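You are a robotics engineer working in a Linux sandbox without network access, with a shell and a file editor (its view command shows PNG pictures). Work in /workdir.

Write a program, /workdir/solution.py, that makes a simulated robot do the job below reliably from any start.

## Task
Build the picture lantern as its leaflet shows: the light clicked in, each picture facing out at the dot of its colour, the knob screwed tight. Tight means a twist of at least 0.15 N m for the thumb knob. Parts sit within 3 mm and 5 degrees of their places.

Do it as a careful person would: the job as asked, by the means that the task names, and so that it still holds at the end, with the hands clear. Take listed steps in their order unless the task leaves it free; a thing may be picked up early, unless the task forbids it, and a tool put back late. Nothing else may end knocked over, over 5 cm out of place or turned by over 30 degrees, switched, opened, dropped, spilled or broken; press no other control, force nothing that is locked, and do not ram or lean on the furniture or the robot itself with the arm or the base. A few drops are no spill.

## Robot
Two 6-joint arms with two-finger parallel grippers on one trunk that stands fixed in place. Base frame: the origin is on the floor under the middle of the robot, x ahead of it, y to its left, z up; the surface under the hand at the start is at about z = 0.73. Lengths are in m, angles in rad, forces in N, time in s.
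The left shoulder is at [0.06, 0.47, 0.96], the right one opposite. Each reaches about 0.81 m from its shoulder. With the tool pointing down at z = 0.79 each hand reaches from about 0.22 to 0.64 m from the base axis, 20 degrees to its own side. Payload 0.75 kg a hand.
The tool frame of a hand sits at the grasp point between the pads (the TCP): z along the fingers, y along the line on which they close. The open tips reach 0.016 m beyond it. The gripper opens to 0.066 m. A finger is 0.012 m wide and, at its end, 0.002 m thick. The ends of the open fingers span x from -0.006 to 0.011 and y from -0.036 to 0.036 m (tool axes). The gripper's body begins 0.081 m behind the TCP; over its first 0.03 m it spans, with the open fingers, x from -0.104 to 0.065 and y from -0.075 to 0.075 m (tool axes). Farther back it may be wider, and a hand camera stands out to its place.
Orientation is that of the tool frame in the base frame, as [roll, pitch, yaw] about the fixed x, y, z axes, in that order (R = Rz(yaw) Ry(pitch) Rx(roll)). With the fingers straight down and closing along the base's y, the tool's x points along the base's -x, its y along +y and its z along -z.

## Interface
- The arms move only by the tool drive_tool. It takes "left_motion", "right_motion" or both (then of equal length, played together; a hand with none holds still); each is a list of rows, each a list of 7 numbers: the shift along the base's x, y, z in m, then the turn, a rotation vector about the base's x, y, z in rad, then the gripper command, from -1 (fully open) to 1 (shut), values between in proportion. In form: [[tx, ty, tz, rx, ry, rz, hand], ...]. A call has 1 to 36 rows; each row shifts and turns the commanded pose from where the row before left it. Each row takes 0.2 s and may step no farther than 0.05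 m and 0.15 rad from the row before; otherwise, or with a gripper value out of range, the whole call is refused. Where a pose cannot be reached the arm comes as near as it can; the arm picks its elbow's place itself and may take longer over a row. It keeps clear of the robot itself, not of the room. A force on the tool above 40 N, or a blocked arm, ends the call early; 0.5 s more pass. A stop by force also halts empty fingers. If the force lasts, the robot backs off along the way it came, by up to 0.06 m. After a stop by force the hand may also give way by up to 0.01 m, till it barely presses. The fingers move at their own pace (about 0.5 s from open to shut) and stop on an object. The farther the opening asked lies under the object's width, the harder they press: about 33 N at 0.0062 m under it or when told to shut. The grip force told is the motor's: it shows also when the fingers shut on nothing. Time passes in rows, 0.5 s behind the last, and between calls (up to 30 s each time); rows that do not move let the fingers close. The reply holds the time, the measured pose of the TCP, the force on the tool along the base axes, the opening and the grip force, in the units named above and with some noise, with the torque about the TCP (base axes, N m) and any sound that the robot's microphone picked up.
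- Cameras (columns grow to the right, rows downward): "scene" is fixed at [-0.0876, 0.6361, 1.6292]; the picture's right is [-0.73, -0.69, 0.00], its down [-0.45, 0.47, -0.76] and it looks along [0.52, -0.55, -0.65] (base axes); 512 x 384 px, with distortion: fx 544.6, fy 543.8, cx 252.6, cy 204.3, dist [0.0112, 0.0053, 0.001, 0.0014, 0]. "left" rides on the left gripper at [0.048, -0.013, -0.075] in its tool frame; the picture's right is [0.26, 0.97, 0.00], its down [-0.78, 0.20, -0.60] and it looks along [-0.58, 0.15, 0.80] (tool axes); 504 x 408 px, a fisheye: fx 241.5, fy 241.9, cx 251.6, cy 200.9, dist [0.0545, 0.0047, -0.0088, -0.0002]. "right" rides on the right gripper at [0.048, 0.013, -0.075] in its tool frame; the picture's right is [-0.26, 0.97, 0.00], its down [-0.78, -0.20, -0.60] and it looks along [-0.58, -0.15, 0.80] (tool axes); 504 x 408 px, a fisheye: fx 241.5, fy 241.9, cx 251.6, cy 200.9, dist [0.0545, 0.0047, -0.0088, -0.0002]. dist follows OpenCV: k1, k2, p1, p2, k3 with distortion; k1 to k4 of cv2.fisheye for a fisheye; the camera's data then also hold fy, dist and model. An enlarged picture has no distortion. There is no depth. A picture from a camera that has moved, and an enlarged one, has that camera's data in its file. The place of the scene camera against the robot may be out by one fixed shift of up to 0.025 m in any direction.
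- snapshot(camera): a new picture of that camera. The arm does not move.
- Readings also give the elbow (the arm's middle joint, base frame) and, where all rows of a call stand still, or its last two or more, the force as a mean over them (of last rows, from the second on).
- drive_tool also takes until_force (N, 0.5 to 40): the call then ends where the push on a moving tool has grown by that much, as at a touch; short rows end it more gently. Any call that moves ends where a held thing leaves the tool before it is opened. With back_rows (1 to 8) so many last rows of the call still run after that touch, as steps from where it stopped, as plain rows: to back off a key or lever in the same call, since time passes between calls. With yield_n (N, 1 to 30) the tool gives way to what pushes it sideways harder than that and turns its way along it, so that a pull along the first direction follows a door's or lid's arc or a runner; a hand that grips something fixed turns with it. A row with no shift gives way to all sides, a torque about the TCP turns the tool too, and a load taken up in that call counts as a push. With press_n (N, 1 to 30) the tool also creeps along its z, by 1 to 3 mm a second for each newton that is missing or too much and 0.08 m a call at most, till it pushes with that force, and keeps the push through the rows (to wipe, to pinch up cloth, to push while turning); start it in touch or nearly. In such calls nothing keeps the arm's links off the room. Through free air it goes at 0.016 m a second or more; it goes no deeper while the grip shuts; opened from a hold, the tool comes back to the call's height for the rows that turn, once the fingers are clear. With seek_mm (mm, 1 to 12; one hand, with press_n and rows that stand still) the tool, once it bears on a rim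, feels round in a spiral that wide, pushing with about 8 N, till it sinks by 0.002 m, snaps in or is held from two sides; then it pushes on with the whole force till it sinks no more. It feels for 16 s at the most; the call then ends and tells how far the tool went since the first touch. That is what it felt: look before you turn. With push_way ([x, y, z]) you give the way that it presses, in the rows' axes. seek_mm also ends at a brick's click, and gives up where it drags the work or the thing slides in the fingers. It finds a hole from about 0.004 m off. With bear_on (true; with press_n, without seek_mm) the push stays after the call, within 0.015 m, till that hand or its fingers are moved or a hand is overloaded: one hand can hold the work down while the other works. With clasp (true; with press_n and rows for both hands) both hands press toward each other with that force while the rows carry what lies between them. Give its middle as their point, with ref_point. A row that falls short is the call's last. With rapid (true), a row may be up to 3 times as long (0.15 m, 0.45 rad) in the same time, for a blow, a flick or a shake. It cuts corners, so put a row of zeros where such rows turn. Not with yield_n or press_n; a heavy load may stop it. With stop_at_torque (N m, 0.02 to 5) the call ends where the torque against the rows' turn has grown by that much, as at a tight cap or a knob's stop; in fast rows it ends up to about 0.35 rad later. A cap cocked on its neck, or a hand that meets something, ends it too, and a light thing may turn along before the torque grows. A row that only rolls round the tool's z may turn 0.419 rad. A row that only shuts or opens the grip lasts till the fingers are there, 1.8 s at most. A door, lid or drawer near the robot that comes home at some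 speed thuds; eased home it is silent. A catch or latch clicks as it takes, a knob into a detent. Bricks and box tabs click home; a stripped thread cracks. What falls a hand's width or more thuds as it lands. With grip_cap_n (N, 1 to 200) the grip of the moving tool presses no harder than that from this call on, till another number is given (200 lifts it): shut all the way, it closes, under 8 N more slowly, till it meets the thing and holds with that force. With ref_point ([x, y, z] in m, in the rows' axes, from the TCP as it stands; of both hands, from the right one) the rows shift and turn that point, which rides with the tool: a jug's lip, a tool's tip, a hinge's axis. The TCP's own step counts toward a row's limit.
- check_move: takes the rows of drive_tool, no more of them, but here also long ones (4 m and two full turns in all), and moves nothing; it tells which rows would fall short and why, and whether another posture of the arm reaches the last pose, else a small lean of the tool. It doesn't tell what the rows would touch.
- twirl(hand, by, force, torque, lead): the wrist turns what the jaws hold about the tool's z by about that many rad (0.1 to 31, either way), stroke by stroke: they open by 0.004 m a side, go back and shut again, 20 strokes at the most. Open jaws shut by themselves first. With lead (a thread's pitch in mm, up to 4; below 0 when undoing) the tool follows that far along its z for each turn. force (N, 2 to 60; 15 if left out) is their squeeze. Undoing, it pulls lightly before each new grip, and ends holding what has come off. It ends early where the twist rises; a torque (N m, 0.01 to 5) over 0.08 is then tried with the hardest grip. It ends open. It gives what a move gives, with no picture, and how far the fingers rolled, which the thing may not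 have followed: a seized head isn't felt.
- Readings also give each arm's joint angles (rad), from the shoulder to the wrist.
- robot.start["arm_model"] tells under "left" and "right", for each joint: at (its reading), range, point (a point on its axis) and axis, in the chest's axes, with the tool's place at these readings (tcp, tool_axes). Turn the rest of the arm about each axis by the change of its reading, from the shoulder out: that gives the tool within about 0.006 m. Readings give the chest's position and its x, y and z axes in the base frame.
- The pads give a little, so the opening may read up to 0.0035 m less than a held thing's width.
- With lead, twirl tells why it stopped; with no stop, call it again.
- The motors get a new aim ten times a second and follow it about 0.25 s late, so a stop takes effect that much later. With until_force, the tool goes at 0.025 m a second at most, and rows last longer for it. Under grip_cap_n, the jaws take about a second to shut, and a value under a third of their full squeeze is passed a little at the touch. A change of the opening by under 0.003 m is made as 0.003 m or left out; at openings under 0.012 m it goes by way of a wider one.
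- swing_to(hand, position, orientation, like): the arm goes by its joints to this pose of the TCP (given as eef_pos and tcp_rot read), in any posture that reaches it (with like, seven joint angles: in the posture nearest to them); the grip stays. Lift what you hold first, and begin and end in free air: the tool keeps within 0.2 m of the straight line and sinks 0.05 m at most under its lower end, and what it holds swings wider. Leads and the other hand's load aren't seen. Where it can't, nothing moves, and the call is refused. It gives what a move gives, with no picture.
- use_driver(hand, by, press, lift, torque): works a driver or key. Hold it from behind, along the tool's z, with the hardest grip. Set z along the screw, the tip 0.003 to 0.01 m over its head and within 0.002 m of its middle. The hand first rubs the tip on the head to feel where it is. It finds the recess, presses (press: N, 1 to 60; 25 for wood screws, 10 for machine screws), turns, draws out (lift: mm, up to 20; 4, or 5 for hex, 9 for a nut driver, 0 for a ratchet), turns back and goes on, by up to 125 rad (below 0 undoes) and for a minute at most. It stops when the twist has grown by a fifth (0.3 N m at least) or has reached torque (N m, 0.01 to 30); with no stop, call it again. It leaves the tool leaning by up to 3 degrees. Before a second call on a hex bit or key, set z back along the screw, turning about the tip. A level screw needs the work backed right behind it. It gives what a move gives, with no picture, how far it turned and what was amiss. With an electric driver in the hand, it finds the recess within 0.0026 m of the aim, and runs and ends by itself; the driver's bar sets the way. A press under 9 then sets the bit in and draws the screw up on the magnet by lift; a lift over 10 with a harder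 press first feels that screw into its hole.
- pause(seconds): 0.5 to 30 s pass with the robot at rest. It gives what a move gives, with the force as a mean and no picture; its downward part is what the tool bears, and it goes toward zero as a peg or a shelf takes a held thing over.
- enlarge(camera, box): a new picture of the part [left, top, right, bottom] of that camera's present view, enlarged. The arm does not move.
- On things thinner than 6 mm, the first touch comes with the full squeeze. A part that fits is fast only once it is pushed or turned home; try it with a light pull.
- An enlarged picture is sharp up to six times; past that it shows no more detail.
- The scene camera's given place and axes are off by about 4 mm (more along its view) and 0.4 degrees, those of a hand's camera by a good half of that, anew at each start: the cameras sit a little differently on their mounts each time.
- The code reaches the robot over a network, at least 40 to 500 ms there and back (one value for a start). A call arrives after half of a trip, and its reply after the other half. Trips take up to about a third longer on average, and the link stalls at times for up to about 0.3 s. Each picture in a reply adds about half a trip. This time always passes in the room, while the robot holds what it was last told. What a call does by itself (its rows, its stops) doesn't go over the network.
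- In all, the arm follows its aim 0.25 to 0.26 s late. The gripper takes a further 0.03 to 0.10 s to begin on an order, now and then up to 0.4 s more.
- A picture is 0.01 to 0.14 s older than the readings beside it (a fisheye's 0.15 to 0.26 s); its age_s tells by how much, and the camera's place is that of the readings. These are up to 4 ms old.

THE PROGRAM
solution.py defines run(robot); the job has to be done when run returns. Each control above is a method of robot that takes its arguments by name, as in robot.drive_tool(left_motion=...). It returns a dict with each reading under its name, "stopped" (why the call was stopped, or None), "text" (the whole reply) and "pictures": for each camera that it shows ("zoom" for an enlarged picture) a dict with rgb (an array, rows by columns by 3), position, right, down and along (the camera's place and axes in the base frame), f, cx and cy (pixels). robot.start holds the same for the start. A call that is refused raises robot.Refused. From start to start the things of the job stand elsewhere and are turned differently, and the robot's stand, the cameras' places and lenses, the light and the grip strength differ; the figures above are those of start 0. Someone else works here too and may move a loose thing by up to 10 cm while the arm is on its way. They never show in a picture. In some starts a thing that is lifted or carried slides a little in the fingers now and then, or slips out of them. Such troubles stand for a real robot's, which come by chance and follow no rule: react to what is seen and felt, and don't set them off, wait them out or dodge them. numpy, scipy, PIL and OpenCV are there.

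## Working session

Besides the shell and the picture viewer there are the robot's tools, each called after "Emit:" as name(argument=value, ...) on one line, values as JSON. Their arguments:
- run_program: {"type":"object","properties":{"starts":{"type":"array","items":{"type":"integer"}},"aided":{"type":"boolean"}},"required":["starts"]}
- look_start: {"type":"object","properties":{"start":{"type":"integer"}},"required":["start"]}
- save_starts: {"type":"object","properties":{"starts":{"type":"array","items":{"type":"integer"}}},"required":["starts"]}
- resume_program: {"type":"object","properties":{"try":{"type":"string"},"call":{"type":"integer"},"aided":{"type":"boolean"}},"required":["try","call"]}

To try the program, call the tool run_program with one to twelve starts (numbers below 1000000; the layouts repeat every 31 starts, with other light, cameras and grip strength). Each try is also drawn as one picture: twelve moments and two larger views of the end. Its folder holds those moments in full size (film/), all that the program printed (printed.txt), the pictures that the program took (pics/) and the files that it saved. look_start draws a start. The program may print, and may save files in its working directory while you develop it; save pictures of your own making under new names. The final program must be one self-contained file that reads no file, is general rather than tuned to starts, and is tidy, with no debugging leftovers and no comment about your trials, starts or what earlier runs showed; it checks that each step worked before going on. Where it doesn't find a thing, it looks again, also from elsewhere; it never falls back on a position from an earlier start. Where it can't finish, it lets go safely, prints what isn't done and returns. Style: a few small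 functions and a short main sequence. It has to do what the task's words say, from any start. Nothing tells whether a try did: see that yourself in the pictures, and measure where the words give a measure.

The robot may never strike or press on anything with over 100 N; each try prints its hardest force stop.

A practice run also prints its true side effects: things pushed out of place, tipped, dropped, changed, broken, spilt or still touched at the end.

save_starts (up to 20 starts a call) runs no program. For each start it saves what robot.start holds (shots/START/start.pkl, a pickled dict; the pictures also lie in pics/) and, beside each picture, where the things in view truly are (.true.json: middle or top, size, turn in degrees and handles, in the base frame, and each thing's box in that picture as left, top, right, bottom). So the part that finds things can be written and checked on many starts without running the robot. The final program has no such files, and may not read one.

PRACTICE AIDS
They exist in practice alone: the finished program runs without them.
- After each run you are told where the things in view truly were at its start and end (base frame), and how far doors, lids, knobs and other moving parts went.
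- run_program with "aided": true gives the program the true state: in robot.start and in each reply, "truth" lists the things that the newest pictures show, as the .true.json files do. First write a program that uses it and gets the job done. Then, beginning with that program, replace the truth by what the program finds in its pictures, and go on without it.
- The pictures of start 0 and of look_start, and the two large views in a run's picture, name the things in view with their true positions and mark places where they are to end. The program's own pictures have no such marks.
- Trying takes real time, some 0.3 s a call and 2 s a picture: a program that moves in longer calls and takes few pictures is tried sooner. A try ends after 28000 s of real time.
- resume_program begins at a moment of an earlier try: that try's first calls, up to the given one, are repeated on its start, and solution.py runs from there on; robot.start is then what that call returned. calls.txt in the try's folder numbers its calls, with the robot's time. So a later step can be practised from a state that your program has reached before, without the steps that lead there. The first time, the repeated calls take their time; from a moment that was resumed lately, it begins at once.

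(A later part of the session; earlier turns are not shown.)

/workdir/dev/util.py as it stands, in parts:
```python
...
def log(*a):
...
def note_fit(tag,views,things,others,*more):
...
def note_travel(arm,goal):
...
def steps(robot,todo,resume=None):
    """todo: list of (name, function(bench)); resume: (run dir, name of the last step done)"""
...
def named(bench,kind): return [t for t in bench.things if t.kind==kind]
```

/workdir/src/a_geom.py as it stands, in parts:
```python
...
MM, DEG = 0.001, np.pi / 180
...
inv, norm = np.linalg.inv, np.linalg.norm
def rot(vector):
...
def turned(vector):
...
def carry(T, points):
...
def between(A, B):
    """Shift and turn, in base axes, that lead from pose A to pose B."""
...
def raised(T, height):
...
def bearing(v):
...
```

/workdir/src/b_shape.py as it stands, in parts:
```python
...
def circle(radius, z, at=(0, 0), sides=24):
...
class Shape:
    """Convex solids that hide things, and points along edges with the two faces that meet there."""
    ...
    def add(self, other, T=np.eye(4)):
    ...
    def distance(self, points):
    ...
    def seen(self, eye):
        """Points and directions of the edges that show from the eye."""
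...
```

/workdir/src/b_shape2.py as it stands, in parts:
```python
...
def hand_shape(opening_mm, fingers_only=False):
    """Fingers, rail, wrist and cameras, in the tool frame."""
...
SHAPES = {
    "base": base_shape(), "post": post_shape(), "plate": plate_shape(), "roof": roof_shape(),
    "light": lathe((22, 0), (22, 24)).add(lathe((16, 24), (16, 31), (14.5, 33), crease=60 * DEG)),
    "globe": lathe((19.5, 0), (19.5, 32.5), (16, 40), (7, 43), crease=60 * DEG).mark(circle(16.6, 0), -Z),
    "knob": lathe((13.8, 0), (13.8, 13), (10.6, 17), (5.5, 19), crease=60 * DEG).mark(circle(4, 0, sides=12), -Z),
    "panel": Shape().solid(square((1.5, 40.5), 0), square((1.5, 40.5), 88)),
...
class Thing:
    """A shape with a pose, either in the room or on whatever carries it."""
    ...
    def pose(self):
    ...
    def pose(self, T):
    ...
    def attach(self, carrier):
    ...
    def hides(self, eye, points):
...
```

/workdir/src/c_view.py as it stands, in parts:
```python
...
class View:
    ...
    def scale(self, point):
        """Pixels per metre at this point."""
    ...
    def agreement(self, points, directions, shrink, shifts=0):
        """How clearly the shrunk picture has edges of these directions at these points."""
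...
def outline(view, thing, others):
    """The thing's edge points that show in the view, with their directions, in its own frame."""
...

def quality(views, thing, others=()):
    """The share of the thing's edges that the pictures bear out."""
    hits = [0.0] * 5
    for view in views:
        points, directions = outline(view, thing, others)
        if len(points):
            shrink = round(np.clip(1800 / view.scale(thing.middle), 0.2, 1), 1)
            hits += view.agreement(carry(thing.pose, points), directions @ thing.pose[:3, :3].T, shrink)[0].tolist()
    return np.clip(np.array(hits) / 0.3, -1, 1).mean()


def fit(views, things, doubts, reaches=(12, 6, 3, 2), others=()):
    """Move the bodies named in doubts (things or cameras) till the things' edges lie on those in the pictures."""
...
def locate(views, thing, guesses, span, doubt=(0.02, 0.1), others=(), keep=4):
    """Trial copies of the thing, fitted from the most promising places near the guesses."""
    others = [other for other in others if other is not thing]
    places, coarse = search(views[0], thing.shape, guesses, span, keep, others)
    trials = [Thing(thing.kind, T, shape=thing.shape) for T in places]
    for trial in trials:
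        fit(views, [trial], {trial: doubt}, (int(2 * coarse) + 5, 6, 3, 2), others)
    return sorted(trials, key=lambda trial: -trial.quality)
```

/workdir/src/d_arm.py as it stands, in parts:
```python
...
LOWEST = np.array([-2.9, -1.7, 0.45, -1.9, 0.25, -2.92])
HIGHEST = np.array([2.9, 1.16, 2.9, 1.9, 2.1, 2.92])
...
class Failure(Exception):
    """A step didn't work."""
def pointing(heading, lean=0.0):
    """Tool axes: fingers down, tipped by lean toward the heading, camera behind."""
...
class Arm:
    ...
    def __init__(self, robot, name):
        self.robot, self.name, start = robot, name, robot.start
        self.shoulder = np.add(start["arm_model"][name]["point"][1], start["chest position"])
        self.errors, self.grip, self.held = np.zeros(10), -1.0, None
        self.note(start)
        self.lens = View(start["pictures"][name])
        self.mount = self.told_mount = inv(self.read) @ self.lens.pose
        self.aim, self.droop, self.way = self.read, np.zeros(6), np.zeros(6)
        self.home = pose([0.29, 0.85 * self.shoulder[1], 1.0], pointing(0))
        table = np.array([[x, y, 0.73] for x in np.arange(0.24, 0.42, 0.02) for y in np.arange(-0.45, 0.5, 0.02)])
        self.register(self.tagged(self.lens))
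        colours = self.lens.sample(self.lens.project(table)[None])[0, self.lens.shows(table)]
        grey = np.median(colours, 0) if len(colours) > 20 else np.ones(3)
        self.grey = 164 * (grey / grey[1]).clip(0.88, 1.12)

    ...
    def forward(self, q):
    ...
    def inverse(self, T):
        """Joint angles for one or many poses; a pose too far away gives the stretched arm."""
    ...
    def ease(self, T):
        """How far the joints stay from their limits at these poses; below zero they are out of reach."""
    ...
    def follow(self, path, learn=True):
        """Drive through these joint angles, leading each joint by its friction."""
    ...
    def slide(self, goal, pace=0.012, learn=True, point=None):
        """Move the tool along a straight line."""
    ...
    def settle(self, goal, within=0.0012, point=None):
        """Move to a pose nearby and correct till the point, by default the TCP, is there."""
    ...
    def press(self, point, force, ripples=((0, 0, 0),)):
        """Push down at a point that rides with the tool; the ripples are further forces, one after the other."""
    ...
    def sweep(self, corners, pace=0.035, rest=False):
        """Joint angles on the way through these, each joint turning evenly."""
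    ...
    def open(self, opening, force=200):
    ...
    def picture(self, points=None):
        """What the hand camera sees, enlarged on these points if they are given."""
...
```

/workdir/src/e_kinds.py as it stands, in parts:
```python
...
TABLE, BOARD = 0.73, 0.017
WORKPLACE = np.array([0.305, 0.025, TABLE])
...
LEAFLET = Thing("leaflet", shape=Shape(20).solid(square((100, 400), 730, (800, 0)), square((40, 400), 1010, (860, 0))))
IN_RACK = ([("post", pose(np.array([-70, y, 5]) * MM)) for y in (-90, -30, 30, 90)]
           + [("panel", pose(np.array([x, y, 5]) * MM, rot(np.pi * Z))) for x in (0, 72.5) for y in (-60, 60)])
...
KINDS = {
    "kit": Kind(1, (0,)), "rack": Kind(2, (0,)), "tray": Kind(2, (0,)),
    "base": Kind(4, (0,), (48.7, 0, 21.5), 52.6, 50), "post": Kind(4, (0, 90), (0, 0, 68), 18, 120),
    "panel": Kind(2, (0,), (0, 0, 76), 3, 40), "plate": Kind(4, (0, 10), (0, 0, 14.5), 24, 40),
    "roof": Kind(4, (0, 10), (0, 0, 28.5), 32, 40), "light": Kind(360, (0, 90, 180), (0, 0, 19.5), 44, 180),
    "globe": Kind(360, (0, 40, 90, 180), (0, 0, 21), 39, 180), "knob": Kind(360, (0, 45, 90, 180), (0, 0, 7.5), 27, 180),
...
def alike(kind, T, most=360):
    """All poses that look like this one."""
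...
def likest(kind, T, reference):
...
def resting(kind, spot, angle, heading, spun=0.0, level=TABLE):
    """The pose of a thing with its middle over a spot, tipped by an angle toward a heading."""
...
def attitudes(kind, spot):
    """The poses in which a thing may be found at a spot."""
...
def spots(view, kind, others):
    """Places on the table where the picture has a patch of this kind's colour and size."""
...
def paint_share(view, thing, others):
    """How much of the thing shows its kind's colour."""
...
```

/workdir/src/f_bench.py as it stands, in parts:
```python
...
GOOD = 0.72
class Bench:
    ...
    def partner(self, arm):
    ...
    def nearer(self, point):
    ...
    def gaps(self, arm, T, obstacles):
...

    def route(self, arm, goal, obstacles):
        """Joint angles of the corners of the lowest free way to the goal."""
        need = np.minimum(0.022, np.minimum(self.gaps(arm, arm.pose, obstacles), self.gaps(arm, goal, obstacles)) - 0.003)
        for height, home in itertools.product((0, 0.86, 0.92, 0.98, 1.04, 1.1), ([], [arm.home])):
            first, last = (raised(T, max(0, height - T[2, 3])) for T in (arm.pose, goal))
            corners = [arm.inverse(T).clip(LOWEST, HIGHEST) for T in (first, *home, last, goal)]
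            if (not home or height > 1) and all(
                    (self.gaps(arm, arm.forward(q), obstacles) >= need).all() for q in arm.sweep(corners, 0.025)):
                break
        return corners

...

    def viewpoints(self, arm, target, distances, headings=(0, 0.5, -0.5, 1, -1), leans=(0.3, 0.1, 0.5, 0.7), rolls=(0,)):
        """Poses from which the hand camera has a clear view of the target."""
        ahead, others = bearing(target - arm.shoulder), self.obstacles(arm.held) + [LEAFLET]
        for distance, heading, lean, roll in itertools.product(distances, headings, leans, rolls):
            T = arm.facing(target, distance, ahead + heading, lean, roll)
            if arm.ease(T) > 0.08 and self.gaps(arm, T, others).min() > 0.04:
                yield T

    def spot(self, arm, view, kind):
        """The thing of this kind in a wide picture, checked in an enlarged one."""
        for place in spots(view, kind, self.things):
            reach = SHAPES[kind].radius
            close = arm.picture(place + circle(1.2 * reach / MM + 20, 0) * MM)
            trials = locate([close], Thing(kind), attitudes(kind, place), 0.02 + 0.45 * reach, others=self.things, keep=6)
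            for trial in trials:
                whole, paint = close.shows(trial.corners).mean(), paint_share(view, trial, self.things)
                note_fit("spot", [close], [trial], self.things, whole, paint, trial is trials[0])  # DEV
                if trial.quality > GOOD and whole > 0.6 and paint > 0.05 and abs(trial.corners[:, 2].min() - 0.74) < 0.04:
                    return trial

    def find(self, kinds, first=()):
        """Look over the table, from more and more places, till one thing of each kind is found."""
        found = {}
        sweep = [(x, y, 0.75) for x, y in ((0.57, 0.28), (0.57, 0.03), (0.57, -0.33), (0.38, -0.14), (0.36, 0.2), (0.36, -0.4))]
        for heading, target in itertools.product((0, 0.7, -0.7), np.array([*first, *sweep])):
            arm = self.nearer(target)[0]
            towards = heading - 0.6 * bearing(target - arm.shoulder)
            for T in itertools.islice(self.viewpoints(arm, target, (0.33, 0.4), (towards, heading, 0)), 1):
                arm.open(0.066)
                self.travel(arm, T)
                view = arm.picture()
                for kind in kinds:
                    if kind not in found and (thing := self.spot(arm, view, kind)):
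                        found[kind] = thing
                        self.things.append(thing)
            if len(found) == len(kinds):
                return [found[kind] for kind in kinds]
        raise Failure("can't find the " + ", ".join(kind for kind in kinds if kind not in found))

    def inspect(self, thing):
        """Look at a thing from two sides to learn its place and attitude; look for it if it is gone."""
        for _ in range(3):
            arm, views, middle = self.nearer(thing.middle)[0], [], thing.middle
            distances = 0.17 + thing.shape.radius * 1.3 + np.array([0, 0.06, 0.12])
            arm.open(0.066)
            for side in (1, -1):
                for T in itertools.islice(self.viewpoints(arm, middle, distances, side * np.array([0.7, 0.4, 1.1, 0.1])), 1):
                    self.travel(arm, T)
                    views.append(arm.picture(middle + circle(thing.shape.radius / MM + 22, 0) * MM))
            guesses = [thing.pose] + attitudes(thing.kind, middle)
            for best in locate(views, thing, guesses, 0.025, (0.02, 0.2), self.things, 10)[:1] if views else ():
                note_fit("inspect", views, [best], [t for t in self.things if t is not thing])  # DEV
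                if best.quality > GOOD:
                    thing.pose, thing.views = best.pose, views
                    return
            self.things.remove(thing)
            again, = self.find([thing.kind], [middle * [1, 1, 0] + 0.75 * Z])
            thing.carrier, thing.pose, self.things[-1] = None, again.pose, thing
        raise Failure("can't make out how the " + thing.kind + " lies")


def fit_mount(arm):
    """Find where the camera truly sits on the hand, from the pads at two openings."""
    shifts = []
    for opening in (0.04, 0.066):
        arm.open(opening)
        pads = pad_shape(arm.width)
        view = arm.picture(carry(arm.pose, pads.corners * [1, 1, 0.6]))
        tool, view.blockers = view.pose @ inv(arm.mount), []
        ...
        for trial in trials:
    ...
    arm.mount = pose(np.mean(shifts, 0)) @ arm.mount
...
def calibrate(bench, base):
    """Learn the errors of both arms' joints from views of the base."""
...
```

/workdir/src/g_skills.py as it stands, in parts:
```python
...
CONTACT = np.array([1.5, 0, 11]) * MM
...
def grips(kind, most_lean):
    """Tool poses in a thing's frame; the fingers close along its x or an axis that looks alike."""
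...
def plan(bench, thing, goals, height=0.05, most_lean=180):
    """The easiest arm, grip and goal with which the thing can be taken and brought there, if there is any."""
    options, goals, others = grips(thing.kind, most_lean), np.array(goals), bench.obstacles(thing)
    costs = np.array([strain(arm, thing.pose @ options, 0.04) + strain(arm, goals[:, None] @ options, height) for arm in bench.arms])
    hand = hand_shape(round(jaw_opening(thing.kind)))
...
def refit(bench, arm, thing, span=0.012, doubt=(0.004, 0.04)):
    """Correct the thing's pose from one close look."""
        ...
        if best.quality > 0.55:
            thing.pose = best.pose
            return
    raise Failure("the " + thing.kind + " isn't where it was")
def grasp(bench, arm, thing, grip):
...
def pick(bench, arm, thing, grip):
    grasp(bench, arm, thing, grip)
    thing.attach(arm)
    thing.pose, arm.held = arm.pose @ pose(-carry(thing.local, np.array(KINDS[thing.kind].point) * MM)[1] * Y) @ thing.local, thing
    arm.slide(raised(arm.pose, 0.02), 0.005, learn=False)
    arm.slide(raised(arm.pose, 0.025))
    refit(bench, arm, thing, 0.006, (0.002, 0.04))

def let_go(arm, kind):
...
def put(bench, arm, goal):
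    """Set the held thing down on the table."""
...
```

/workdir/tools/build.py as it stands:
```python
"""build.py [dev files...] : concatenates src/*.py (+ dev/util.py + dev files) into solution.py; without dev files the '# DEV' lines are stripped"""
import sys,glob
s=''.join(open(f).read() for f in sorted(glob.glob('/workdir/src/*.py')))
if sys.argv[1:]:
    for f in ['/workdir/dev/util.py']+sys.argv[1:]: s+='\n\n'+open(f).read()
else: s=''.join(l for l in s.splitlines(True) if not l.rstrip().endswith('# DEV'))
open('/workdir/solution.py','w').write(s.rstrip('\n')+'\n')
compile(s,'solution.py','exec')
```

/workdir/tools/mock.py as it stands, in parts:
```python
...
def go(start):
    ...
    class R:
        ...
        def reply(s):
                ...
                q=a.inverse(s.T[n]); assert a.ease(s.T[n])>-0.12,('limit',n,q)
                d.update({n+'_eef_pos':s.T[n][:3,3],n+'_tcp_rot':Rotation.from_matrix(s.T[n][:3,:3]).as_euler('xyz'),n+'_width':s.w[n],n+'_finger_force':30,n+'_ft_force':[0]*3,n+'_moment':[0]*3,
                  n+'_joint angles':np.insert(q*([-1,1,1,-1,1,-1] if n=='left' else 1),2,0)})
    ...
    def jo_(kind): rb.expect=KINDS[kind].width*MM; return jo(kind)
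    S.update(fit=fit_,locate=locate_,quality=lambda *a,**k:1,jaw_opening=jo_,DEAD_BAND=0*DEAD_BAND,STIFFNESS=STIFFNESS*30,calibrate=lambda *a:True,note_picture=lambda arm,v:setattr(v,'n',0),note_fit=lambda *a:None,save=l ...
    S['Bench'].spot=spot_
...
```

```bash
cd /workdir && python3 - <<'E'
s=open('src/d_arm.py').read()
s=s.replace('''        self.aim, self.droop, self.way = self.read, np.zeros(6), np.zeros(6)
''','''        self.aim = pose(self.read[:3, 3] + 0.008 * Z, pointing(0))
        self.droop, self.way = self.q - self.inverse(self.aim), np.zeros(6)
''')
open('src/d_arm.py','w').write(s)

s=open('src/c_view.py').read()
s=s.replace('''def quality(views, thing, others=()):
    """The share of the thing's edges that the pictures bear out."""
    hits = [0.0] * 5
    for view in views:
        points, directions = outline(view, thing, others)
        if len(points):
            shrink = round(np.clip(1800 / view.scale(thing.middle), 0.2, 1), 1)
            hits += view.agreement(carry(thing.pose, points), directions @ thing.pose[:3, :3].T, shrink)[0].tolist()
    return np.clip(np.array(hits) / 0.3, -1, 1).mean()
''','''def quality(views, thing, others=(), fineness=1800, enough=0.3):
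    """The share of the thing's edges that the pictures bear out."""
    hits = [0.0] * 5
    for view in views:
        points, directions = outline(view, thing, others)
        if len(points):
            shrink = round(np.clip(fineness / view.scale(thing.middle), 0.2, 1), 1)
            hits += view.agreement(carry(thing.pose, points), directions @ thing.pose[:3, :3].T, shrink)[0].tolist()
    return np.clip(np.array(hits) / enough, -1, 1).mean()


def exposure(view, thing, others=()):
    """The share of the thing's outline that isn't hidden or out of the picture."""
    return len(outline(view, thing, others)[0]) / (1 + len(thing.shape.seen(carry(inv(thing.pose), view.pose[:3, 3]))[0]))
''')
s=s.replace('''key=lambda trial: -trial.quality)''','''key=lambda trial: -trial.quality - quality(views, trial, others, 4000, 0.7))''')
open('src/c_view.py','w').write(s)

s=open('src/f_bench.py').read()
a=s.index('    def route('); b=s.index('    def viewpoints')
s=s[:a]+'''    def route(self, arm, goal):
        """Joint angles of the corners of the lowest free way to the goal, if there is one."""
        obstacles = self.obstacles(arm.held) + [LEAFLET, self.partner(arm).hand]
        need = np.minimum(0.022, np.minimum(self.gaps(arm, arm.pose, obstacles), self.gaps(arm, goal, obstacles)) - 0.004)
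        for home, height in itertools.product(([], [arm.home]), (0, 0.86, 0.92, 0.98, 1.04, 1.1)):
            first, last = (raised(T, max(0, height - T[2, 3])) for T in (arm.pose, goal))
            corners = [arm.inverse(T).clip(LOWEST, HIGHEST) for T in (first, *home, last, goal)]
            if all((self.gaps(arm, arm.forward(q), obstacles) >= need).all() for q in arm.sweep(corners, 0.025)):
                return corners

    def travel(self, arm, goal):
        """Go round everything to the goal; the other hand makes way if it has to."""
        other = self.partner(arm)
        corners = self.gaps(arm, goal, [other.hand])[0] > 0.02 and self.route(arm, goal)
        if not corners and goal is not arm.home:
            self.travel(other, other.home)
            corners = self.route(arm, goal)
        if not corners:
            log("NO ROUTE")  # DEV
            corners = [arm.inverse(T).clip(LOWEST, HIGHEST) for T in (raised(arm.pose, 0.1), arm.home, raised(goal, 0.1), goal)]
        path = arm.sweep(corners, rest=True)
        if len(path) > 9:
            arm.follow(path[:-3])
            path = path[-3:]
        arm.follow(path)
        note_travel(arm, goal)  # DEV

'''+s[b:]
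s=s.replace('''            if arm.ease(T) > 0.08 and self.gaps(arm, T, others).min() > 0.04:
''','''            if arm.ease(T) > 0.08 and self.gaps(arm, T, others).min() > 0.04:
''')
a=s.index('        for place in spots('); b=s.index('    def find(')
s=s[:a]+'''        for place in spots(view, kind, self.things):
            reach = SHAPES[kind].radius
            close = arm.picture(place + circle(1.2 * reach / MM + 20, 0) * MM)
            trials = locate([close], Thing(kind), attitudes(kind, place), 0.02 + 0.45 * reach, others=self.things, keep=6)
            for trial in trials:
                whole, paint = exposure(close, trial, self.things), paint_share(view, trial, self.things)
                note_fit("spot", [close], [trial], self.things, whole, paint, trial is trials[0])  # DEV
                if trial.quality > GOOD + 0.1 * (reach < 0.04) and whole > 0.6 and paint > 0.05 and abs(trial.corners[:, 2].min() - 0.74) < 0.04:
                    return trial

'''+s[b:]
a=s.index('    def inspect('); b=s.index('def fit_mount')
s=s[:a]+'''    def views(self, thing):
        """Pictures of a thing from two sides, in which it shows well."""
        arm, middle, views = self.nearer(thing.middle)[0], thing.middle, []
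        distances = 0.17 + thing.shape.radius * 1.3 + np.array([0, 0.06, 0.12])
        arm.open(0.066)
        for side, leans in ((1, (0.6, 0.4, 0.2)), (-1, (0.3, 0.5, 0.1, 0.7))):
            for T in self.viewpoints(arm, middle, distances, side * np.array([0.7, 0.4, 1.1, 0.1]), leans):
                if not any(other.hides((T @ arm.mount)[:3, 3], middle[None] + 0.01 * Z)[0] for other in self.things if other is not thing):
                    self.travel(arm, T)
                    views.append(arm.picture(middle + circle(thing.shape.radius / MM + 22, 0) * MM))
                    break
        return views

    def inspect(self, thing):
        """Learn a thing's place and attitude; look for it if it is gone. Returns the pictures."""
        for _ in range(3):
            views, guesses = self.views(thing), [thing.pose] + attitudes(thing.kind, thing.middle)
            for best in locate(views, thing, guesses, 0.025, (0.02, 0.2), self.things, 12)[:1] if views else ():
                note_fit("inspect", views, [best], [t for t in self.things if t is not thing])  # DEV
                if best.quality > GOOD - 0.05:
                    thing.pose = likest(thing.kind, best.pose, thing.pose)
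                    return views
            self.things.remove(thing)
            try:
                thing.carrier, thing.pose = None, self.find([thing.kind], [thing.middle * [1, 1, 0] + 0.75 * Z])[0].pose
                self.things.pop()
            finally:
                self.things.append(thing)
        raise Failure("can't make out how the " + thing.kind + " lies")


'''+s[b:]
open('src/f_bench.py','w').write(s)

s=open('src/g_skills.py').read()
s=s.replace('''    thing.attach(arm)
    thing.pose, arm.held = arm.pose @ pose(-carry(thing.local, np.array(KINDS[thing.kind].point) * MM)[1] * Y) @ thing.local, thing
    arm.slide(raised(arm.pose, 0.02), 0.005, learn=False)
    arm.slide(raised(arm.pose, 0.025))
''','''    thing.attach(arm)
    thing.local, arm.held, start = pose(-carry(thing.local @ grip, CONTACT)[1] * Y) @ thing.local, thing, arm.pose
    arm.slide(raised(start, 0.02), 0.005)
    arm.settle(raised(start, 0.04), 0.005)
''')
s=s.replace('''    options, goals, others = grips(thing.kind, most_lean), np.array(goals), bench.obstacles(thing)
''','''    if KINDS[thing.kind].turns > 4:
        thing.pose = min(alike(thing.kind, thing.pose), key=lambda T: abs(T[2, 0]))
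    options, goals, others = grips(thing.kind, most_lean), np.array(goals), bench.obstacles(thing)
''')
s=s.replace('''            thing.pose = best.pose
            return''','''            thing.pose = likest(thing.kind, best.pose, thing.pose)
            return''')
s+='''

def free_spots(bench, thing):
    """Places on the table, away from the workplace, with the most room round them."""
    places = [np.array([x, y, TABLE + 0.02]) for x in np.arange(0.27, 0.46, 0.03) for y in np.arange(-0.42, 0.45, 0.04)]
    others = [other for other in bench.things if other is not thing]

    def merit(place):
        room = min(other.shape.distance(carry(inv(other.pose), [place])) for other in others)
        return min(room, norm(place - WORKPLACE) - 0.13, 0.08) - 0.03 * norm(place - thing.middle)

    return sorted(places, key=merit, reverse=True)[:2]


def set_aside(bench, thing):
    """Move a thing to a free spot: upright if it can be, else lying with its top toward the arm."""
    places = free_spots(bench, thing)
    upright = [T for place in places for T in alike(thing.kind, resting(thing.kind, place, 0, 0), 12)]
    lying = [T for place in places for turn in (0, 0.5, -0.5)
             for T in alike(thing.kind, resting(thing.kind, place, np.pi / 2, bearing(bench.nearer(place)[0].shoulder - place) + turn), 4)]
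    choice = (thing.kind != "post" and plan(bench, thing, upright)) or plan(bench, thing, lying)
    if not choice:
        raise Failure("can't reach the " + thing.kind)
    arm, grip, goal = choice
    pick(bench, arm, thing, grip)
    put(bench, arm, goal)
    bench.inspect(thing)


def haul(bench, part, goal):
    """Slide the rack to a pose by a part that stands in it."""
    rack = part.carrier
    choice = plan(bench, part, [goal @ part.local], 0)
    if not choice:
        raise Failure("can't reach the rack")
    arm, grip, _ = choice
    grasp(bench, arm, part, grip)
    rack.attach(arm)
    try:
        arm.slide(goal @ inv(rack.local), 0.008, learn=False)
    finally:
        rack.attach(None)
        let_go(arm, part.kind)
    survey_rack(bench, rack)


def survey_rack(bench, rack):
    """Find the rack's pose anew, with what still stands in it. Returns the pictures."""
    parts = [thing for thing in bench.things if thing.carrier is rack]
    kit = Thing("kit", rack.pose, shape=functools.reduce(lambda shape, part: shape.add(part.shape, part.local), parts, Shape().add(rack.shape)))
    bench.things = [thing for thing in bench.things if thing not in (rack, *parts)] + [kit]
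    try:
        return bench.inspect(kit)
    finally:
        rack.pose, bench.things = kit.pose, [thing for thing in bench.things if thing is not kit] + [rack] + parts
'''
open('src/g_skills.py','w').write(s)
E
cat > src/h_seat.py <<'E'


# ---------------------------------------------------------------- seating parts on the base

# height of a seated part's foot over the base's underside, and how far it slides home (mm)
SEATS = {"light": (14, 12), "globe": (38, 9), "post": (14, 12), "panel": (26, 89), "plate": (115, 8), "roof": (122, 43), "knob": (156, 9)}


def seat_pose(kind, side=0):
    at = {"post": (46, 46), "panel": (46, 0)}.get(kind, (0, 0))
    return turned(side * np.pi / 2 * Z) @ pose(np.array([*at, SEATS[kind][0]]) * MM)


def lantern(bench):
    return [bench.base] + [thing for thing in bench.things if thing.carrier is bench.base]


def post_watcher(bench, watcher, mouth, tools):
    """Bring a hand to where it sees the mouth of a seat, clear of the other hand at these poses."""
    hands = [Thing("hand", T, shape=hand_shape(40)) for T in tools]
    points = mouth + circle(8, 4, sides=6) * MM
    target = (mouth + bench.base.middle) / 2

    def blocked(T):
        eye = (T @ watcher.mount)[:3, 3]
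        return np.any([other.hides(eye, points) for other in lantern(bench) + hands], 0).mean()

    poses = bench.viewpoints(watcher, target, (0.28, 0.33), (0, 0.35, -0.35, 0.7, -0.7), (0.75, 0.55))
    poses = [T for T in poses if bench.gaps(watcher, T, hands).min() > 0.04]
    if not poses:
        raise Failure("can't watch the seat")
    watcher.open(0.066)
    bench.travel(watcher, min(poses, key=blocked))
    refit(bench, watcher, bench.base, 0.02, (0.01, 0.05))


def observe(bench, arm, thing, mouth):
    """Fit the part and the lantern in the pictures of both hands."""
    base, watcher = bench.base, bench.partner(arm)
    near = arm.picture(np.r_[thing.corners, mouth + circle(50, 0) * MM])
    far = watcher.picture(np.r_[thing.corners, base.corners])
    far.blockers.append(arm.hand)
    far.pose = bench.mismatch @ far.pose
    before, things = far.pose, [thing] + [part for part in lantern(bench) if part is not thing]
    fit([near, far], things, {thing: (0.002, 0.03), base: (0.003, 0.02), far: (0.003, 0.01)}, (12, 6, 3, 2), bench.things)
    bench.mismatch = far.pose @ inv(before) @ bench.mismatch
    note_fit("observe", [near, far], things, bench.things, "mis", (carry(bench.mismatch, mouth) - mouth) * 1e3)  # DEV
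    if thing.quality < 0.45 or base.quality < 0.5:
        raise Failure("lost sight of the " + thing.kind)


def offset(bench, thing, place):
    """Shift and turn from the seat to the part, in the seat's axes."""
    T = inv(bench.base.pose @ place) @ thing.pose
    return between(np.eye(4), likest(thing.kind, T, np.eye(4)))


def tool_over(bench, thing, place, height):
    """The tool pose that holds the part this high over its seat."""
    return likest(thing.kind, bench.base.pose @ place @ pose(height * Z), thing.pose) @ inv(thing.local)


def align(bench, arm, place, height, mouth):
    thing = arm.held
    for _ in range(5):
        arm.settle(tool_over(bench, thing, place, height), 0.0005, thing.pose[:3, 3])
        observe(bench, arm, thing, mouth)
        miss = offset(bench, thing, place) - [0, 0, height, 0, 0, 0]
        log("align", miss * 1e3)  # DEV
        if norm(miss * [1, 1, 0.15, 0.02, 0.02, 0.03]) < 0.0006:
            return


def sink(bench, arm, place):
    """Lower the part into its seat, wiggling it where it catches."""
    thing, stalls = arm.held, 0
    while (height := offset(bench, thing, place)[2]) > 0.001 and stalls < 3:
        step = min(height + 0.003, 0.012 if height > (SEATS[thing.kind][1] - 3) * MM else 0.03)
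        arm.slide(tool_over(bench, thing, place, height - step), 0.003, False, thing.pose[:3, 3])
        log("sink", offset(bench, thing, place) * 1e3)  # DEV
        if height - offset(bench, thing, place)[2] < 0.3 * min(step, height):
            stalls += 1
            turns = np.arange(30) * np.pi / 5
            arm.press(thing.pose[:3, 3], 1.5, np.c_[np.cos(turns), np.sin(turns), 0 * turns] * np.linspace(0.3, 1 + stalls, 30)[:, None])
            arm.press(thing.pose[:3, 3], 1.5)
            log("wiggled", offset(bench, thing, place) * 1e3)  # DEV


def bring(bench, arm, place):
    """Carry the held part over its seat and line it up; returns the seat's mouth."""
    thing, depth = arm.held, SEATS[arm.held.kind][1] * MM
    mouth = carry(bench.base.pose @ place, depth * Z)
    hover = depth + 0.025
    tools = [bench.base.pose @ place @ pose(height * Z) @ inv(thing.local) for height in (0, hover)]
    post_watcher(bench, bench.partner(arm), mouth, tools)
    bench.travel(arm, bench.base.pose @ place @ pose(hover * Z) @ inv(thing.local))
    refit(bench, arm, thing, 0.006, (0.002, 0.05))
    bench.mismatch = np.eye(4)
    observe(bench, arm, thing, mouth)
    align(bench, arm, place, depth + 0.004, mouth)
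    return mouth


def seat(bench, arm, place, slack):
    thing = arm.held
    mouth = bring(bench, arm, place)
    for _ in range(4):
        sink(bench, arm, place)
        observe(bench, arm, thing, mouth)
        log("seated?", offset(bench, thing, place) * 1e3)  # DEV
        if offset(bench, thing, place)[2] < slack:
            break
        arm.slide(tool_over(bench, thing, place, SEATS[thing.kind][1] * MM + 0.006), 0.004)
        align(bench, arm, place, SEATS[thing.kind][1] * MM + 0.003, mouth)
    else:
        raise Failure("the " + thing.kind + " doesn't go in")
    let_go(arm, thing.kind)
    observe(bench, arm, thing, mouth)
    log("released", offset(bench, thing, place) * 1e3)  # DEV
    thing.carrier, thing.local = bench.base, place


def fetch(bench, thing, place, most_lean=180):
    """Take the part in a grip that suits its seat; returns the arm and the seat as turned for that grip."""
    for _ in range(4):
        if thing.carrier is None:
            bench.inspect(thing)
        seats = place[None] if thing.kind == "panel" else alike(thing.kind, place, 24)
        choice = plan(bench, thing, bench.base.pose @ seats, SEATS[thing.kind][1] * MM + 0.025, most_lean)
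        if choice:
            pick(bench, choice[0], thing, choice[1])
            return choice[0], inv(bench.base.pose) @ choice[2]
        set_aside(bench, thing)
    raise Failure("can't get a good grip on the " + thing.kind)


def poke(bench, arm, point):
    """Set the shut fingertips on a point from above."""
    others = bench.obstacles()
    poses = [pose(point + 0.016 * Z, pointing(bearing(point - arm.shoulder) + turn, lean) @ rot(roll * Z))
             for lean in (0, 0.3, 0.6) for turn in (0, 0.6, -0.6) for roll in (0, 0.8, -0.8, 1.6, -1.6)]
    poses = [raised(T, -0.016) @ pose(-np.array([0.002, 0, 0.016])) for T in poses]
    arm.open(0)
    T = next(T for T in poses if arm.ease(T) > 0.05 and bench.gaps(arm, raised(T, 0.008), others).min() > 0.006)
    bench.travel(arm, raised(T, 0.03))
    arm.settle(raised(T, 0.008), 0.002)
    arm.slide(raised(T, -0.002), 0.003, learn=False)


def click_in(bench, arm, light):
    top = carry(light.pose, 0.033 * Z)
    poke(bench, arm, top)
    for force in (4, 10, 16, 22, 28, 33):
        arm.press(top, force)
        log("press", force, (carry(arm.pose, [0.002, 0, 0.016]) - top) * 1e3, arm.reply["text"].replace("\n", " ")[-150:], arm.reply[arm.name + "_ft_force"])  # DEV
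        if "click" in arm.reply["text"]:
            break
    arm.slide(raised(arm.pose, 0.04), learn=False)
E
cat > dev/t3.py <<'E'
def s_cal(bench):
    for arm in bench.arms:
        bench.travel(arm,pose([0.34,0.5*arm.shoulder[1],0.95],pointing(0,-0.1)))
        fit_mount(arm)
    kit,bench.base=bench.find(['kit','base'])
    log(calibrate(bench,bench.base))
def s_find(bench):
    kit,=named(bench,'kit'); bench.inspect(kit)
    bench.things.remove(kit); rack=Thing('rack',kit.pose); bench.things.append(rack)
    bench.things+=[Thing(k,T,rack) for k,T in IN_RACK]
    bench.find(['roof','plate','light','globe','knob','tray'],[(0.57,-0.33,0.75),(0.38,-0.14,0.75)])
def s_clear(bench):
    for k in ('globe','knob','light'):
        t,=named(bench,k); bench.inspect(t)
        if norm((t.middle-WORKPLACE)[:2])<0.17: set_aside(bench,t)
def s_base(bench):
    base=bench.base
    arm,grip,goal=plan(bench,base,[resting('base',WORKPLACE,0,0,a*DEG) for a in range(0,360,90)])
    pick(bench,arm,base,grip); put(bench,arm,goal); bench.inspect(base)
def s_part(kind,i=0,side=0,slack=0.002):
    def f(bench):
        t=named(bench,kind)[i]; arm,place=fetch(bench,t,seat_pose(kind,side)); seat(bench,arm,place,slack); bench.last=arm
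    return f
def s_click(bench):
    t,=named(bench,'light'); click_in(bench,bench.last,t); observe(bench,bench.last,t,t.middle); log(offset(bench,t,seat_pose('light'))*1e3)
def s_drag(bench):
    rack,=named(bench,'rack'); bench.rack_home=rack.pose
    haul(bench,named(bench,'post')[2],pose([0.51,0.34,rack.pose[2,3]],rack.pose[:3,:3]))
TODO=[('cal',s_cal),('find',s_find),('clear',s_clear),('base',s_base),('light',s_part('light',slack=0.006)),('click',s_click),('globe',s_part('globe')),('drag',s_drag)]+[('post%d'%i,s_part('post',i,(3,2,0,1)[i])) for i in range(4)]
def run(robot): steps(robot,TODO)
E
python3 tools/build.py dev/t3.py; sed -i 's/quality=lambda \*a,\*\*k:1,/quality=lambda *a,**k:1,exposure=lambda *a:1,/' tools/mock.py; python3 tools/mock.py 0 8 4 14;  grep -v "^.*END" tmp/mock0/log.txt | tail -12
```

```text
start 0: done
   calls 211 pics 116 t 437 cpu 2
start 8: done
   calls 217 pics 115 t 438 cpu 3
start 4: done
   calls 219 pics 115 t 455 cpu 3
start 14: done
   calls 219 pics 116 t 451 cpu 2
287 394s sink [ 0.12  0.1   4.26  0.05  0.05 -0.08]
288 395s sink [ 0.2   0.15 -2.83  0.03  0.04 -0.12]
290 395s seated? [ 0.2   0.15 -2.83  0.03  0.04 -0.12]
295 400s released [ 0.2   0.15 -2.83  0.03  0.04 -0.12]
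295 400s plan post left 0.036 0.273 0.088
303 410s at grip [ 0.16 -0.06  0.05 -4.02  0.39 -0.42]
304 412s shut 18.0 30 [ 0.16 -0.06  0.05 -4.02  0.39 -0.42]
318 430s align [ 0.34  0.07  0.17  1.17  0.6  -0.51]
319 431s sink [ 0.18  0.05  4.27 -0.11 -0.04 -0.24]
320 433s sink [ 0.3   0.08 -2.83 -0.21 -0.08 -0.37]
322 433s seated? [ 0.3   0.08 -2.83 -0.21 -0.08 -0.37]
327 437s released [ 0.3   0.08 -2.83 -0.21 -0.08 -0.37]
```

Emit:
run_program(starts=[0,8])

```text
start 0: the program ran to its end; ended at 332 s after 149 calls; force stops 1, the hardest at 40 N; side effects: lantern base is still touched; picture: runs/013_start0/film.png
truly, at the start (base frame, m): lantern base middle [0.574, -0.013, 0.743], turned 24.0 degrees; corner post middle [0.54, 0.325, 0.79], turned -90.0 degrees; corner post middle [0.54, 0.265, 0.79], turned -90.0 degrees; corner post middle [0.54, 0.205, 0.79], turned -90.0 degrees; corner post middle [0.54, 0.145, 0.79], turned -90.0 degrees; blue picture panel middle [0.683, 0.295, 0.779], turned -90.0 degrees; orange picture panel middle [0.61, 0.295, 0.779], turned -90.0 degrees; green picture panel middle [0.61, 0.175, 0.779], turned -90.0 degrees; purple picture panel middle [0.683, 0.175, 0.779], turned -90.0 degrees; light globe middle [0.467, -0.161, 0.751], turned 161.0 degrees; ceiling plate middle [0.65, -0.22, 0.772], turned -90.0 degrees; lantern roof middle [0.683, -0.416, 0.764], turned 143.0 degrees; light module middle [0.54, -0.385, 0.752], turned 180.0 degrees; thumb knob middle [0.48, -0.259, 0.739], turned -82.0 degrees
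truly, at the end (base frame, m): lantern base middle [0.567, -0.021, 0.744], turned 25.0 degrees; corner post middle [0.54, 0.325, 0.79], turned -90.0 degrees; corner post middle [0.54, 0.265, 0.79], turned -90.0 degrees; corner post middle [0.54, 0.205, 0.79], turned -90.0 degrees; corner post middle [0.54, 0.145, 0.79], turned -90.0 degrees; blue picture panel middle [0.683, 0.295, 0.779], turned -90.0 degrees; orange picture panel middle [0.61, 0.295, 0.779], turned -90.0 degrees; green picture panel middle [0.61, 0.175, 0.779], turned -90.0 degrees; purple picture panel middle [0.683, 0.175, 0.779], turned -90.0 degrees; light globe middle [0.467, -0.161, 0.751], turned 161.0 degrees; ceiling plate middle [0.65, -0.22, 0.772], turned -90.0 degrees; lantern roof middle [0.683, -0.416, 0.764], turned 143.0 degrees; light module middle [0.54, -0.385, 0.752], turned 180.0 degrees; thumb knob middle [0.48, -0.259, 0.739], turned -82.0 degrees; lantern roof board middle [0.61, -0.295, 0.738], turned -90.0 degrees; lantern leaflet middle [0.875, -0.057, 0.863], turned -89.0 degrees
FAILED in base Failure('stopped in row 3 (right hand): the force on the tool passed its limit at 40 N (the readings are from after the stop); the commanded pose is now the measured one')

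start 8: the program ran to its end; ended at 460 s after 294 calls; force stops 0; side effects: lantern light is still touched; picture: runs/013_start8/film.png
truly, at the start (base frame, m): lantern base middle [0.534, 0.051, 0.743], turned -19.0 degrees; corner post middle [0.49, 0.375, 0.79], turned -90.0 degrees; corner post middle [0.49, 0.315, 0.79], turned -90.0 degrees; corner post middle [0.49, 0.255, 0.79], turned -90.0 degrees; corner post middle [0.49, 0.195, 0.79], turned -90.0 degrees; blue picture panel middle [0.633, 0.345, 0.779], turned -90.0 degrees; orange picture panel middle [0.56, 0.345, 0.779], turned -90.0 degrees; green picture panel middle [0.56, 0.225, 0.779], turned -90.0 degrees; purple picture panel middle [0.633, 0.225, 0.779], turned -90.0 degrees; light globe middle [0.415, -0.083, 0.751], turned 59.0 degrees; ceiling plate middle [0.561, -0.196, 0.772], turned 87.0 degrees; lantern roof middle [0.662, -0.401, 0.762], turned -30.0 degrees; light module middle [0.49, -0.335, 0.752], turned 180.0 degrees; thumb knob middle [0.434, -0.174, 0.746], turned 79.0 degrees; lantern wall board middle [0.56, 0.285, 0.738], turned -90.0 degrees; lantern roof board middle [0.56, -0.245, 0.738], turned -90.0 degrees
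truly, at the end (base frame, m): lantern base middle [0.377, -0.012, 0.743], turned -96.0 degrees; corner post middle [0.49, 0.375, 0.79], turned -90.0 degrees; corner post middle [0.49, 0.315, 0.79], turned -90.0 degrees; corner post middle [0.49, 0.255, 0.79], turned -90.0 degrees; corner post middle [0.49, 0.195, 0.79], turned -90.0 degrees; blue picture panel middle [0.633, 0.345, 0.779], turned -90.0 degrees; orange picture panel middle [0.56, 0.345, 0.779], turned -90.0 degrees; green picture panel middle [0.56, 0.225, 0.779], turned -90.0 degrees; purple picture panel middle [0.633, 0.225, 0.779], turned -90.0 degrees; light globe middle [0.303, -0.214, 0.751], turned 59.0 degrees; ceiling plate middle [0.561, -0.196, 0.772], turned 87.0 degrees; lantern roof middle [0.662, -0.401, 0.762], turned -30.0 degrees; light module middle [0.376, -0.011, 0.765], turned -142.0 degrees; thumb knob middle [0.434, -0.174, 0.746], turned 79.0 degrees; lantern roof board middle [0.56, -0.245, 0.738], turned -90.0 degrees; lantern wall board middle [0.56, 0.285, 0.738], turned -90.0 degrees
FAILED in light Failure('lost sight of the light')
```

```bash
cd /workdir && cat > tools/lg.sh <<'E'
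#!/bin/bash
# lg.sh run_dir from_checkpoint [lines]: compact log
awk -v p="CHECKPOINT $2" 'f{print} index($0,p){f=1}' /workdir/runs/$1/log.txt | grep -v "^ \|spot.* q0.[0-6]" | sed -E 's/ +/ /g; s/\[ /\[/g; s/ \]/\]/g; s/; [a-z]+ (q[-0-9.]+) at [^;]*/ \1/2g' | cut -c1-190 | head -${3:-60}
E
chmod +x tools/lg.sh; tools/lg.sh 013_start0 find; awk '$2>=145' runs/013_start0/moves.txt | cut -c1-220; tools/lg.sh 013_start8 find 75
```

```text
124 280s inspect [121, 124] globe q0.98 at [470. -157.4 728.] tilt 0.8 yaw -0.2;
130 294s inspect [127, 130] knob q0.96 at [484.5 -255.3 727.8] tilt 1.4 yaw 1.3;
136 308s inspect [133, 136] light q0.98 at [544.9 -381.4 735.2] tilt 1.7 yaw 0.5;
136 308s CHECKPOINT clear 136
136 308s plan base right 2.269 30.052 30.0
141 317s refit [141] base q0.98 at [576.1 -9.3 729.7] tilt 0.2 yaw 24.9; [-0.52 -0.91 -0.08 2.98 -0.49 0.58]
143 320s refit [143] base q0.95 at [575.8 -8.9 729.8] tilt 0.3 yaw 24.9; [-0.34 0.38 0.1 1.11 -0.41 1.01]
145 324s at grip [0.85 0.12 1.11 -2.91 -8.71 -3.51]
146 326s shut 52.6 33.2 [1.97 0.45 2.43 2.99 -6.08 -13.8]
149 332s STOPPED stopped in row 3 (right hand): the force on the tool passed its limit at 40 N (the readings are from after the stop); the commanded pose is now the measured one
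149 332s Traceback (most recent call last):
<run_path>.Failure: stopped in row 3 (right hand): the force on the tool passed its limit at 40 N (the readings are from after the stop); the commanded pose is now the measured one

right 145 0.69633 1.1139 0.77715 -0.24182 0.74821 0.46331 0.7021 1.11963 0.80201 -0.23559 0.74394 0.45303 -9.7 -7.7 1.6 0.08 0.0 0.04 0.066 0.0
right 146 0.69633 1.1139 0.77715 -0.24182 0.74821 0.46331 0.70116 1.12261 0.79128 -0.23262 0.75116 0.46101 -11.6 -9.8 3.0 0.74 0.1 0.45 0.0526 33.2
right 147 0.6954 1.05372 0.78971 -0.22563 0.78657 0.45459 0.69969 1.11503 0.79293 -0.21678 0.79097 0.45004 8.0 7.0 -7.3 0.02 -0.03 -0.12 0.0523 32.5
right 148 0.6969 0.99055 0.79141 -0.22695 0.8128 0.44577 0.69984 1.11041 0.79111 -0.21635 0.81861 0.44424 18.2 17.8 -15.7 0.24 -0.08 -0.1 0.0523 32.7
right 149 0.69822 0.93213 0.79469 -0.22875 0.80543 0.44272 0.69944 1.10562 0.79774 -0.21768 0.817 0.43881 4.6 3.0 -2.1 0.05 -0.01 0.09 0.0523 32.7
99 172s inspect [96, 99] globe q0.97 at [414.5 -90.7 727.6] tilt 0.5 yaw -0.1;
99 172s plan globe right 0.009 0.524 0.0
103 178s refit [103] globe q0.96 at [414.2 -90.9 731.] tilt 0.3 yaw -31.0; [-0.26 -0.25 3.4 2.73 -5.89 3.29]
105 179s refit [105] globe q0.96 at [414.1 -90.9 730.5] tilt 0.6 yaw -30.5; [-0.14 -0. -0.54 1.56 -9.42 8.1]
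107 182s at grip [-0.65 0.05 -1.19 -0.17 -4.85 4.42]
108 183s shut 37.4 30.0 [-1.32 -0.4 -1.58 -3.52 -1.66 -3.8]
111 186s refit [111] globe q0.90 at [414.5 -90.9 769.4] tilt 1.7 yaw -30.6; [0.3 -0.24 -1.43 6.07 -18.82 0.47]
114 191s refit [114] globe q0.90 at [300.8 -220. 765.4] tilt 0.4 yaw -30.0; [0.08 -0.02 -0.01 -0.51 -6.21 -3.23]
118 196s put [0.79 -0.31 -0.86 6.22 1.64 -2.08]
128 215s inspect [125, 128] globe q0.98 at [301.1 -220.8 729.2] tilt 0.6 yaw 5.8;
134 229s inspect [131, 134] knob q0.93 at [439.3 -180.5 738.] tilt 42.1 yaw -3.8;
140 243s inspect [137, 140] light q0.98 at [485.6 -342.3 735.4] tilt 0.5 yaw -0.6;
140 243s CHECKPOINT clear 140
140 243s plan base left 1.165 20.029 20.0
143 248s refit [143] base q0.98 at [534.6 45.1 728.9] tilt 0.3 yaw 70.6; [-0.74 1.39 -0.89 -5.22 0.07 -2.51]
146 251s refit [146] base q0.96 at [534.6 45.9 729.3] tilt 0.2 yaw 70.6; [-0.09 0.85 0.36 1.68 1.32 -0.02]
148 253s at grip [0.86 0.03 -0.08 3.96 -6.65 -0.42]
149 255s shut 52.5 30.5 [1.56 -0.68 0.44 -0.96 -9.14 3.27]
152 258s refit [152] base q0.92 at [532.1 48.1 766.] tilt 0.4 yaw 70.0; [-0.83 0.18 -0.13 -9.35 -14.78 -6.74]
155 263s refit [155] base q0.91 at [307.6 23.7 765.5] tilt 0.6 yaw 0.1; [0. 0.06 -0.07 -1.19 -1.97 -0.06]
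158 267s put [3.04 -2.05 -0.23 -4.32 -5.1 1.78]
168 286s inspect [165, 168] base q0.94 at [309.2 19.5 727.3] tilt 0.8 yaw 0.4;
168 286s CHECKPOINT base 168
174 300s inspect [171, 174] light q0.98 at [485.5 -343.2 735.2] tilt 1.6 yaw -1.7;
174 300s plan light right 0.241 9.304 10.45
177 304s refit [177] light q0.97 at [485.1 -342.6 737.1] tilt 0.4 yaw 165.3; [-0.37 0.57 1.95 20.4 -6.26 0.55]
179 306s refit [179] light q0.97 at [484. -342.3 736.3] tilt 2.1 yaw 165.4; [-1.1 0.35 -0.79 1.18 35.15 1.92]
186 313s at grip [-0.79 -1.13 0.08 3.02 -3.15 5.96]
187 315s shut 42.2 30.0 [-1.74 -0.35 0.25 5.19 0.5 5.36]
190 318s refit [190] light q0.93 at [486.6 -342.2 777.7] tilt 0.7 yaw 164.2; [0.5 -0.44 -0.36 -1.99 -14.89 -10.33]
193 322s refit [193] base q0.98 at [308.8 20.5 729.4] tilt 0.1 yaw 0.2; [-0.39 0.93 2.08 -2.85 12.81 -3.17]
196 328s refit [196] light q0.90 at [313.1 18.9 779.6] tilt 0.5 yaw -148.9; [0.37 0.2 -0.16 6.47 -5.79 20.56]
198 328s observe [197, 198] light q0.92 at [312.6 18.8 780.3] tilt 0.9 yaw -150.3; base q0.98 at [307.9 17.2 730.1] tilt 0.5 yaw 0.2; mis [-1.14 -3. 0.8]
205 334s observe [204, 205] light q0.92 at [307.2 17.5 760.7] tilt 0.4 yaw -150.8; base q0.98 at [308.5 16.7 730.2] tilt 0.8 yaw 0.3; mis [-0.73 -3.62 0.87]
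205 334s align [0.52 -0.95 0.46 -4.49 -3.94 -1.83]
212 340s observe [211, 212] light q0.92 at [309.6 18.9 761.7] tilt 0.9 yaw -151.0; base q0.98 at [307.9 17.4 730.1] tilt 0.7 yaw 0.2; mis [-1.16 -2.88 0.76]
212 340s align [-2.35 -0.07 1.65 -0.98 6.56 -3.77]
219 345s observe [218, 219] light q0.91 at [307.2 17. 761.9] tilt 0.6 yaw -151.0; base q0.98 at [308.3 17.2 729.9] tilt 0.8 yaw 0.3; mis [-0.88 -3.19 0.58]
219 345s align [0.88 -0.05 2.08 -1.91 -6.42 -5.33]
226 351s observe [225, 226] light q0.92 at [306.8 17. 761.3] tilt 0.6 yaw -151.2; base q0.98 at [308.4 17.3 729.8] tilt 0.8 yaw 0.2; mis [-0.41 -2.91 0.35]
226 351s align [1.38 -0.1 1.44 -2.47 -8.52 -7.45]
233 356s observe [232, 233] light q0.91 at [307.3 19.9 761.9] tilt 0.3 yaw -150.8; base q0.98 at [308.4 17.2 729.8] tilt 0.9 yaw 0.2; mis [-0.45 -3.02 0.34]
233 356s align [-0.55 -2.48 2.2 -12.68 -0.43 0.16]
234 359s sink [-1.75 -1.63 13.66 -5.04 6.85 -0.85]
235 360s sink [-3.77 -2.88 13.38 -9.46 14.81 -1.62]
237 369s wiggled [-18.27 18.76 13.58 22.3 27.72 -8.48]
238 371s sink [-17.38 12.84 13.03 -1.97 28.84 4.79]
240 380s wiggled [-39.22 49.78 13.36 45.06 51.87 2.17]
241 385s sink [-14.7 7.04 11.95 -4.04 30.51 -1.43]
243 393s wiggled [-40.24 52.34 11.16 60.01 55.02 8.56]
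245 393s observe [244, 245] light q0.91 at [368.3 -7.5 758.7] tilt 4.0 yaw -159.2; base q0.96 at [310.5 16.1 729.3] tilt 0.6 yaw 0.3; mis [-1.25 -2.75 -0.26]
245 393s seated? [-37.9 49.87 15.04 47.23 42.8 6.24]
253 402s observe [252, 253] light q0.94 at [309.2 14.9 756.8] tilt 1.1 yaw -160.0; base q0.98 at [310.8 16.2 730.] tilt 0.7 yaw 0.3; mis [-1.09 -2.6 0.4]
253 402s align [1.99 0.69 -2.19 -4.91 -18.88 -4.37]
260 408s observe [259, 260] light q0.94 at [308.9 15.1 756.9] tilt 0.8 yaw -159.9; base q0.98 at [311. 16.3 729.7] tilt 0.8 yaw 0.2; mis [-0.99 -2.54 0.16]
260 408s align [2.27 0.3 -1.81 -2.38 -11.19 -2.47]
267 414s observe [266, 267] light q0.94 at [310.2 18.3 758.4] tilt 1.1 yaw -159.9; base q0.98 at [311.2 15.9 729.9] tilt 0.9 yaw 0.2; mis [-0.87 -2.73 0.47]
267 414s align [-0.52 -2.19 -0.52 4.42 -5.72 -2.4]
274 419s observe [273, 274] light q0.93 at [310.6 16.9 760.] tilt 1.1 yaw -160.1; base q0.98 at [311. 15.9 729.8] tilt 0.9 yaw 0.2; mis [-1.02 -2.68 0.33]
274 419s align [-0.23 -0.62 1.26 1.98 1.5 -5.29]
281 424s observe [280, 281] light q0.93 at [309.9 16.4 760.7] tilt 1.0 yaw -159.8; base q0.97 at [310.9 15.7 729.8] tilt 0.9 yaw 0.2; mis [-1.18 -2.94 0.34]
281 424s align [0.34 -0.54 1.87 1.55 -0.98 -0.44]
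282 427s sink [-0.63 -0.25 11.37 2.71 7.14 0.1]
283 428s sink [-0.55 -0.42 6.57 1.36 4.27 2.95]
284 430s sink [-0.48 -0.38 6.07 0.62 6.13 3.02]
286 438s wiggled [-1.4 -1.97 5.73 10.66 17.78 1.95]
287 440s sink [-1.49 -2.28 5.32 -3.12 11.61 1.19]
289 448s wiggled [-19.89 27.76 4.89 30.19 34.78 1.01]
290 451s sink [-19.42 23.93 4.57 16.41 21.01 4.16]
292 459s wiggled [-40.07 63.45 4.06 63.72 45.37 7.74]
294 459s observe [293, 294] light q0.92 at [377.5 -18.5 748.9] tilt 5.1 yaw -163.1; base q0.02 at [311. 15.6 730.6] tilt 1.4 yaw -0.1; mis [-1.3 -2.16 -0.73]
294 459s Traceback (most recent call last):
<run_path>.Failure: lost sight of the light
```

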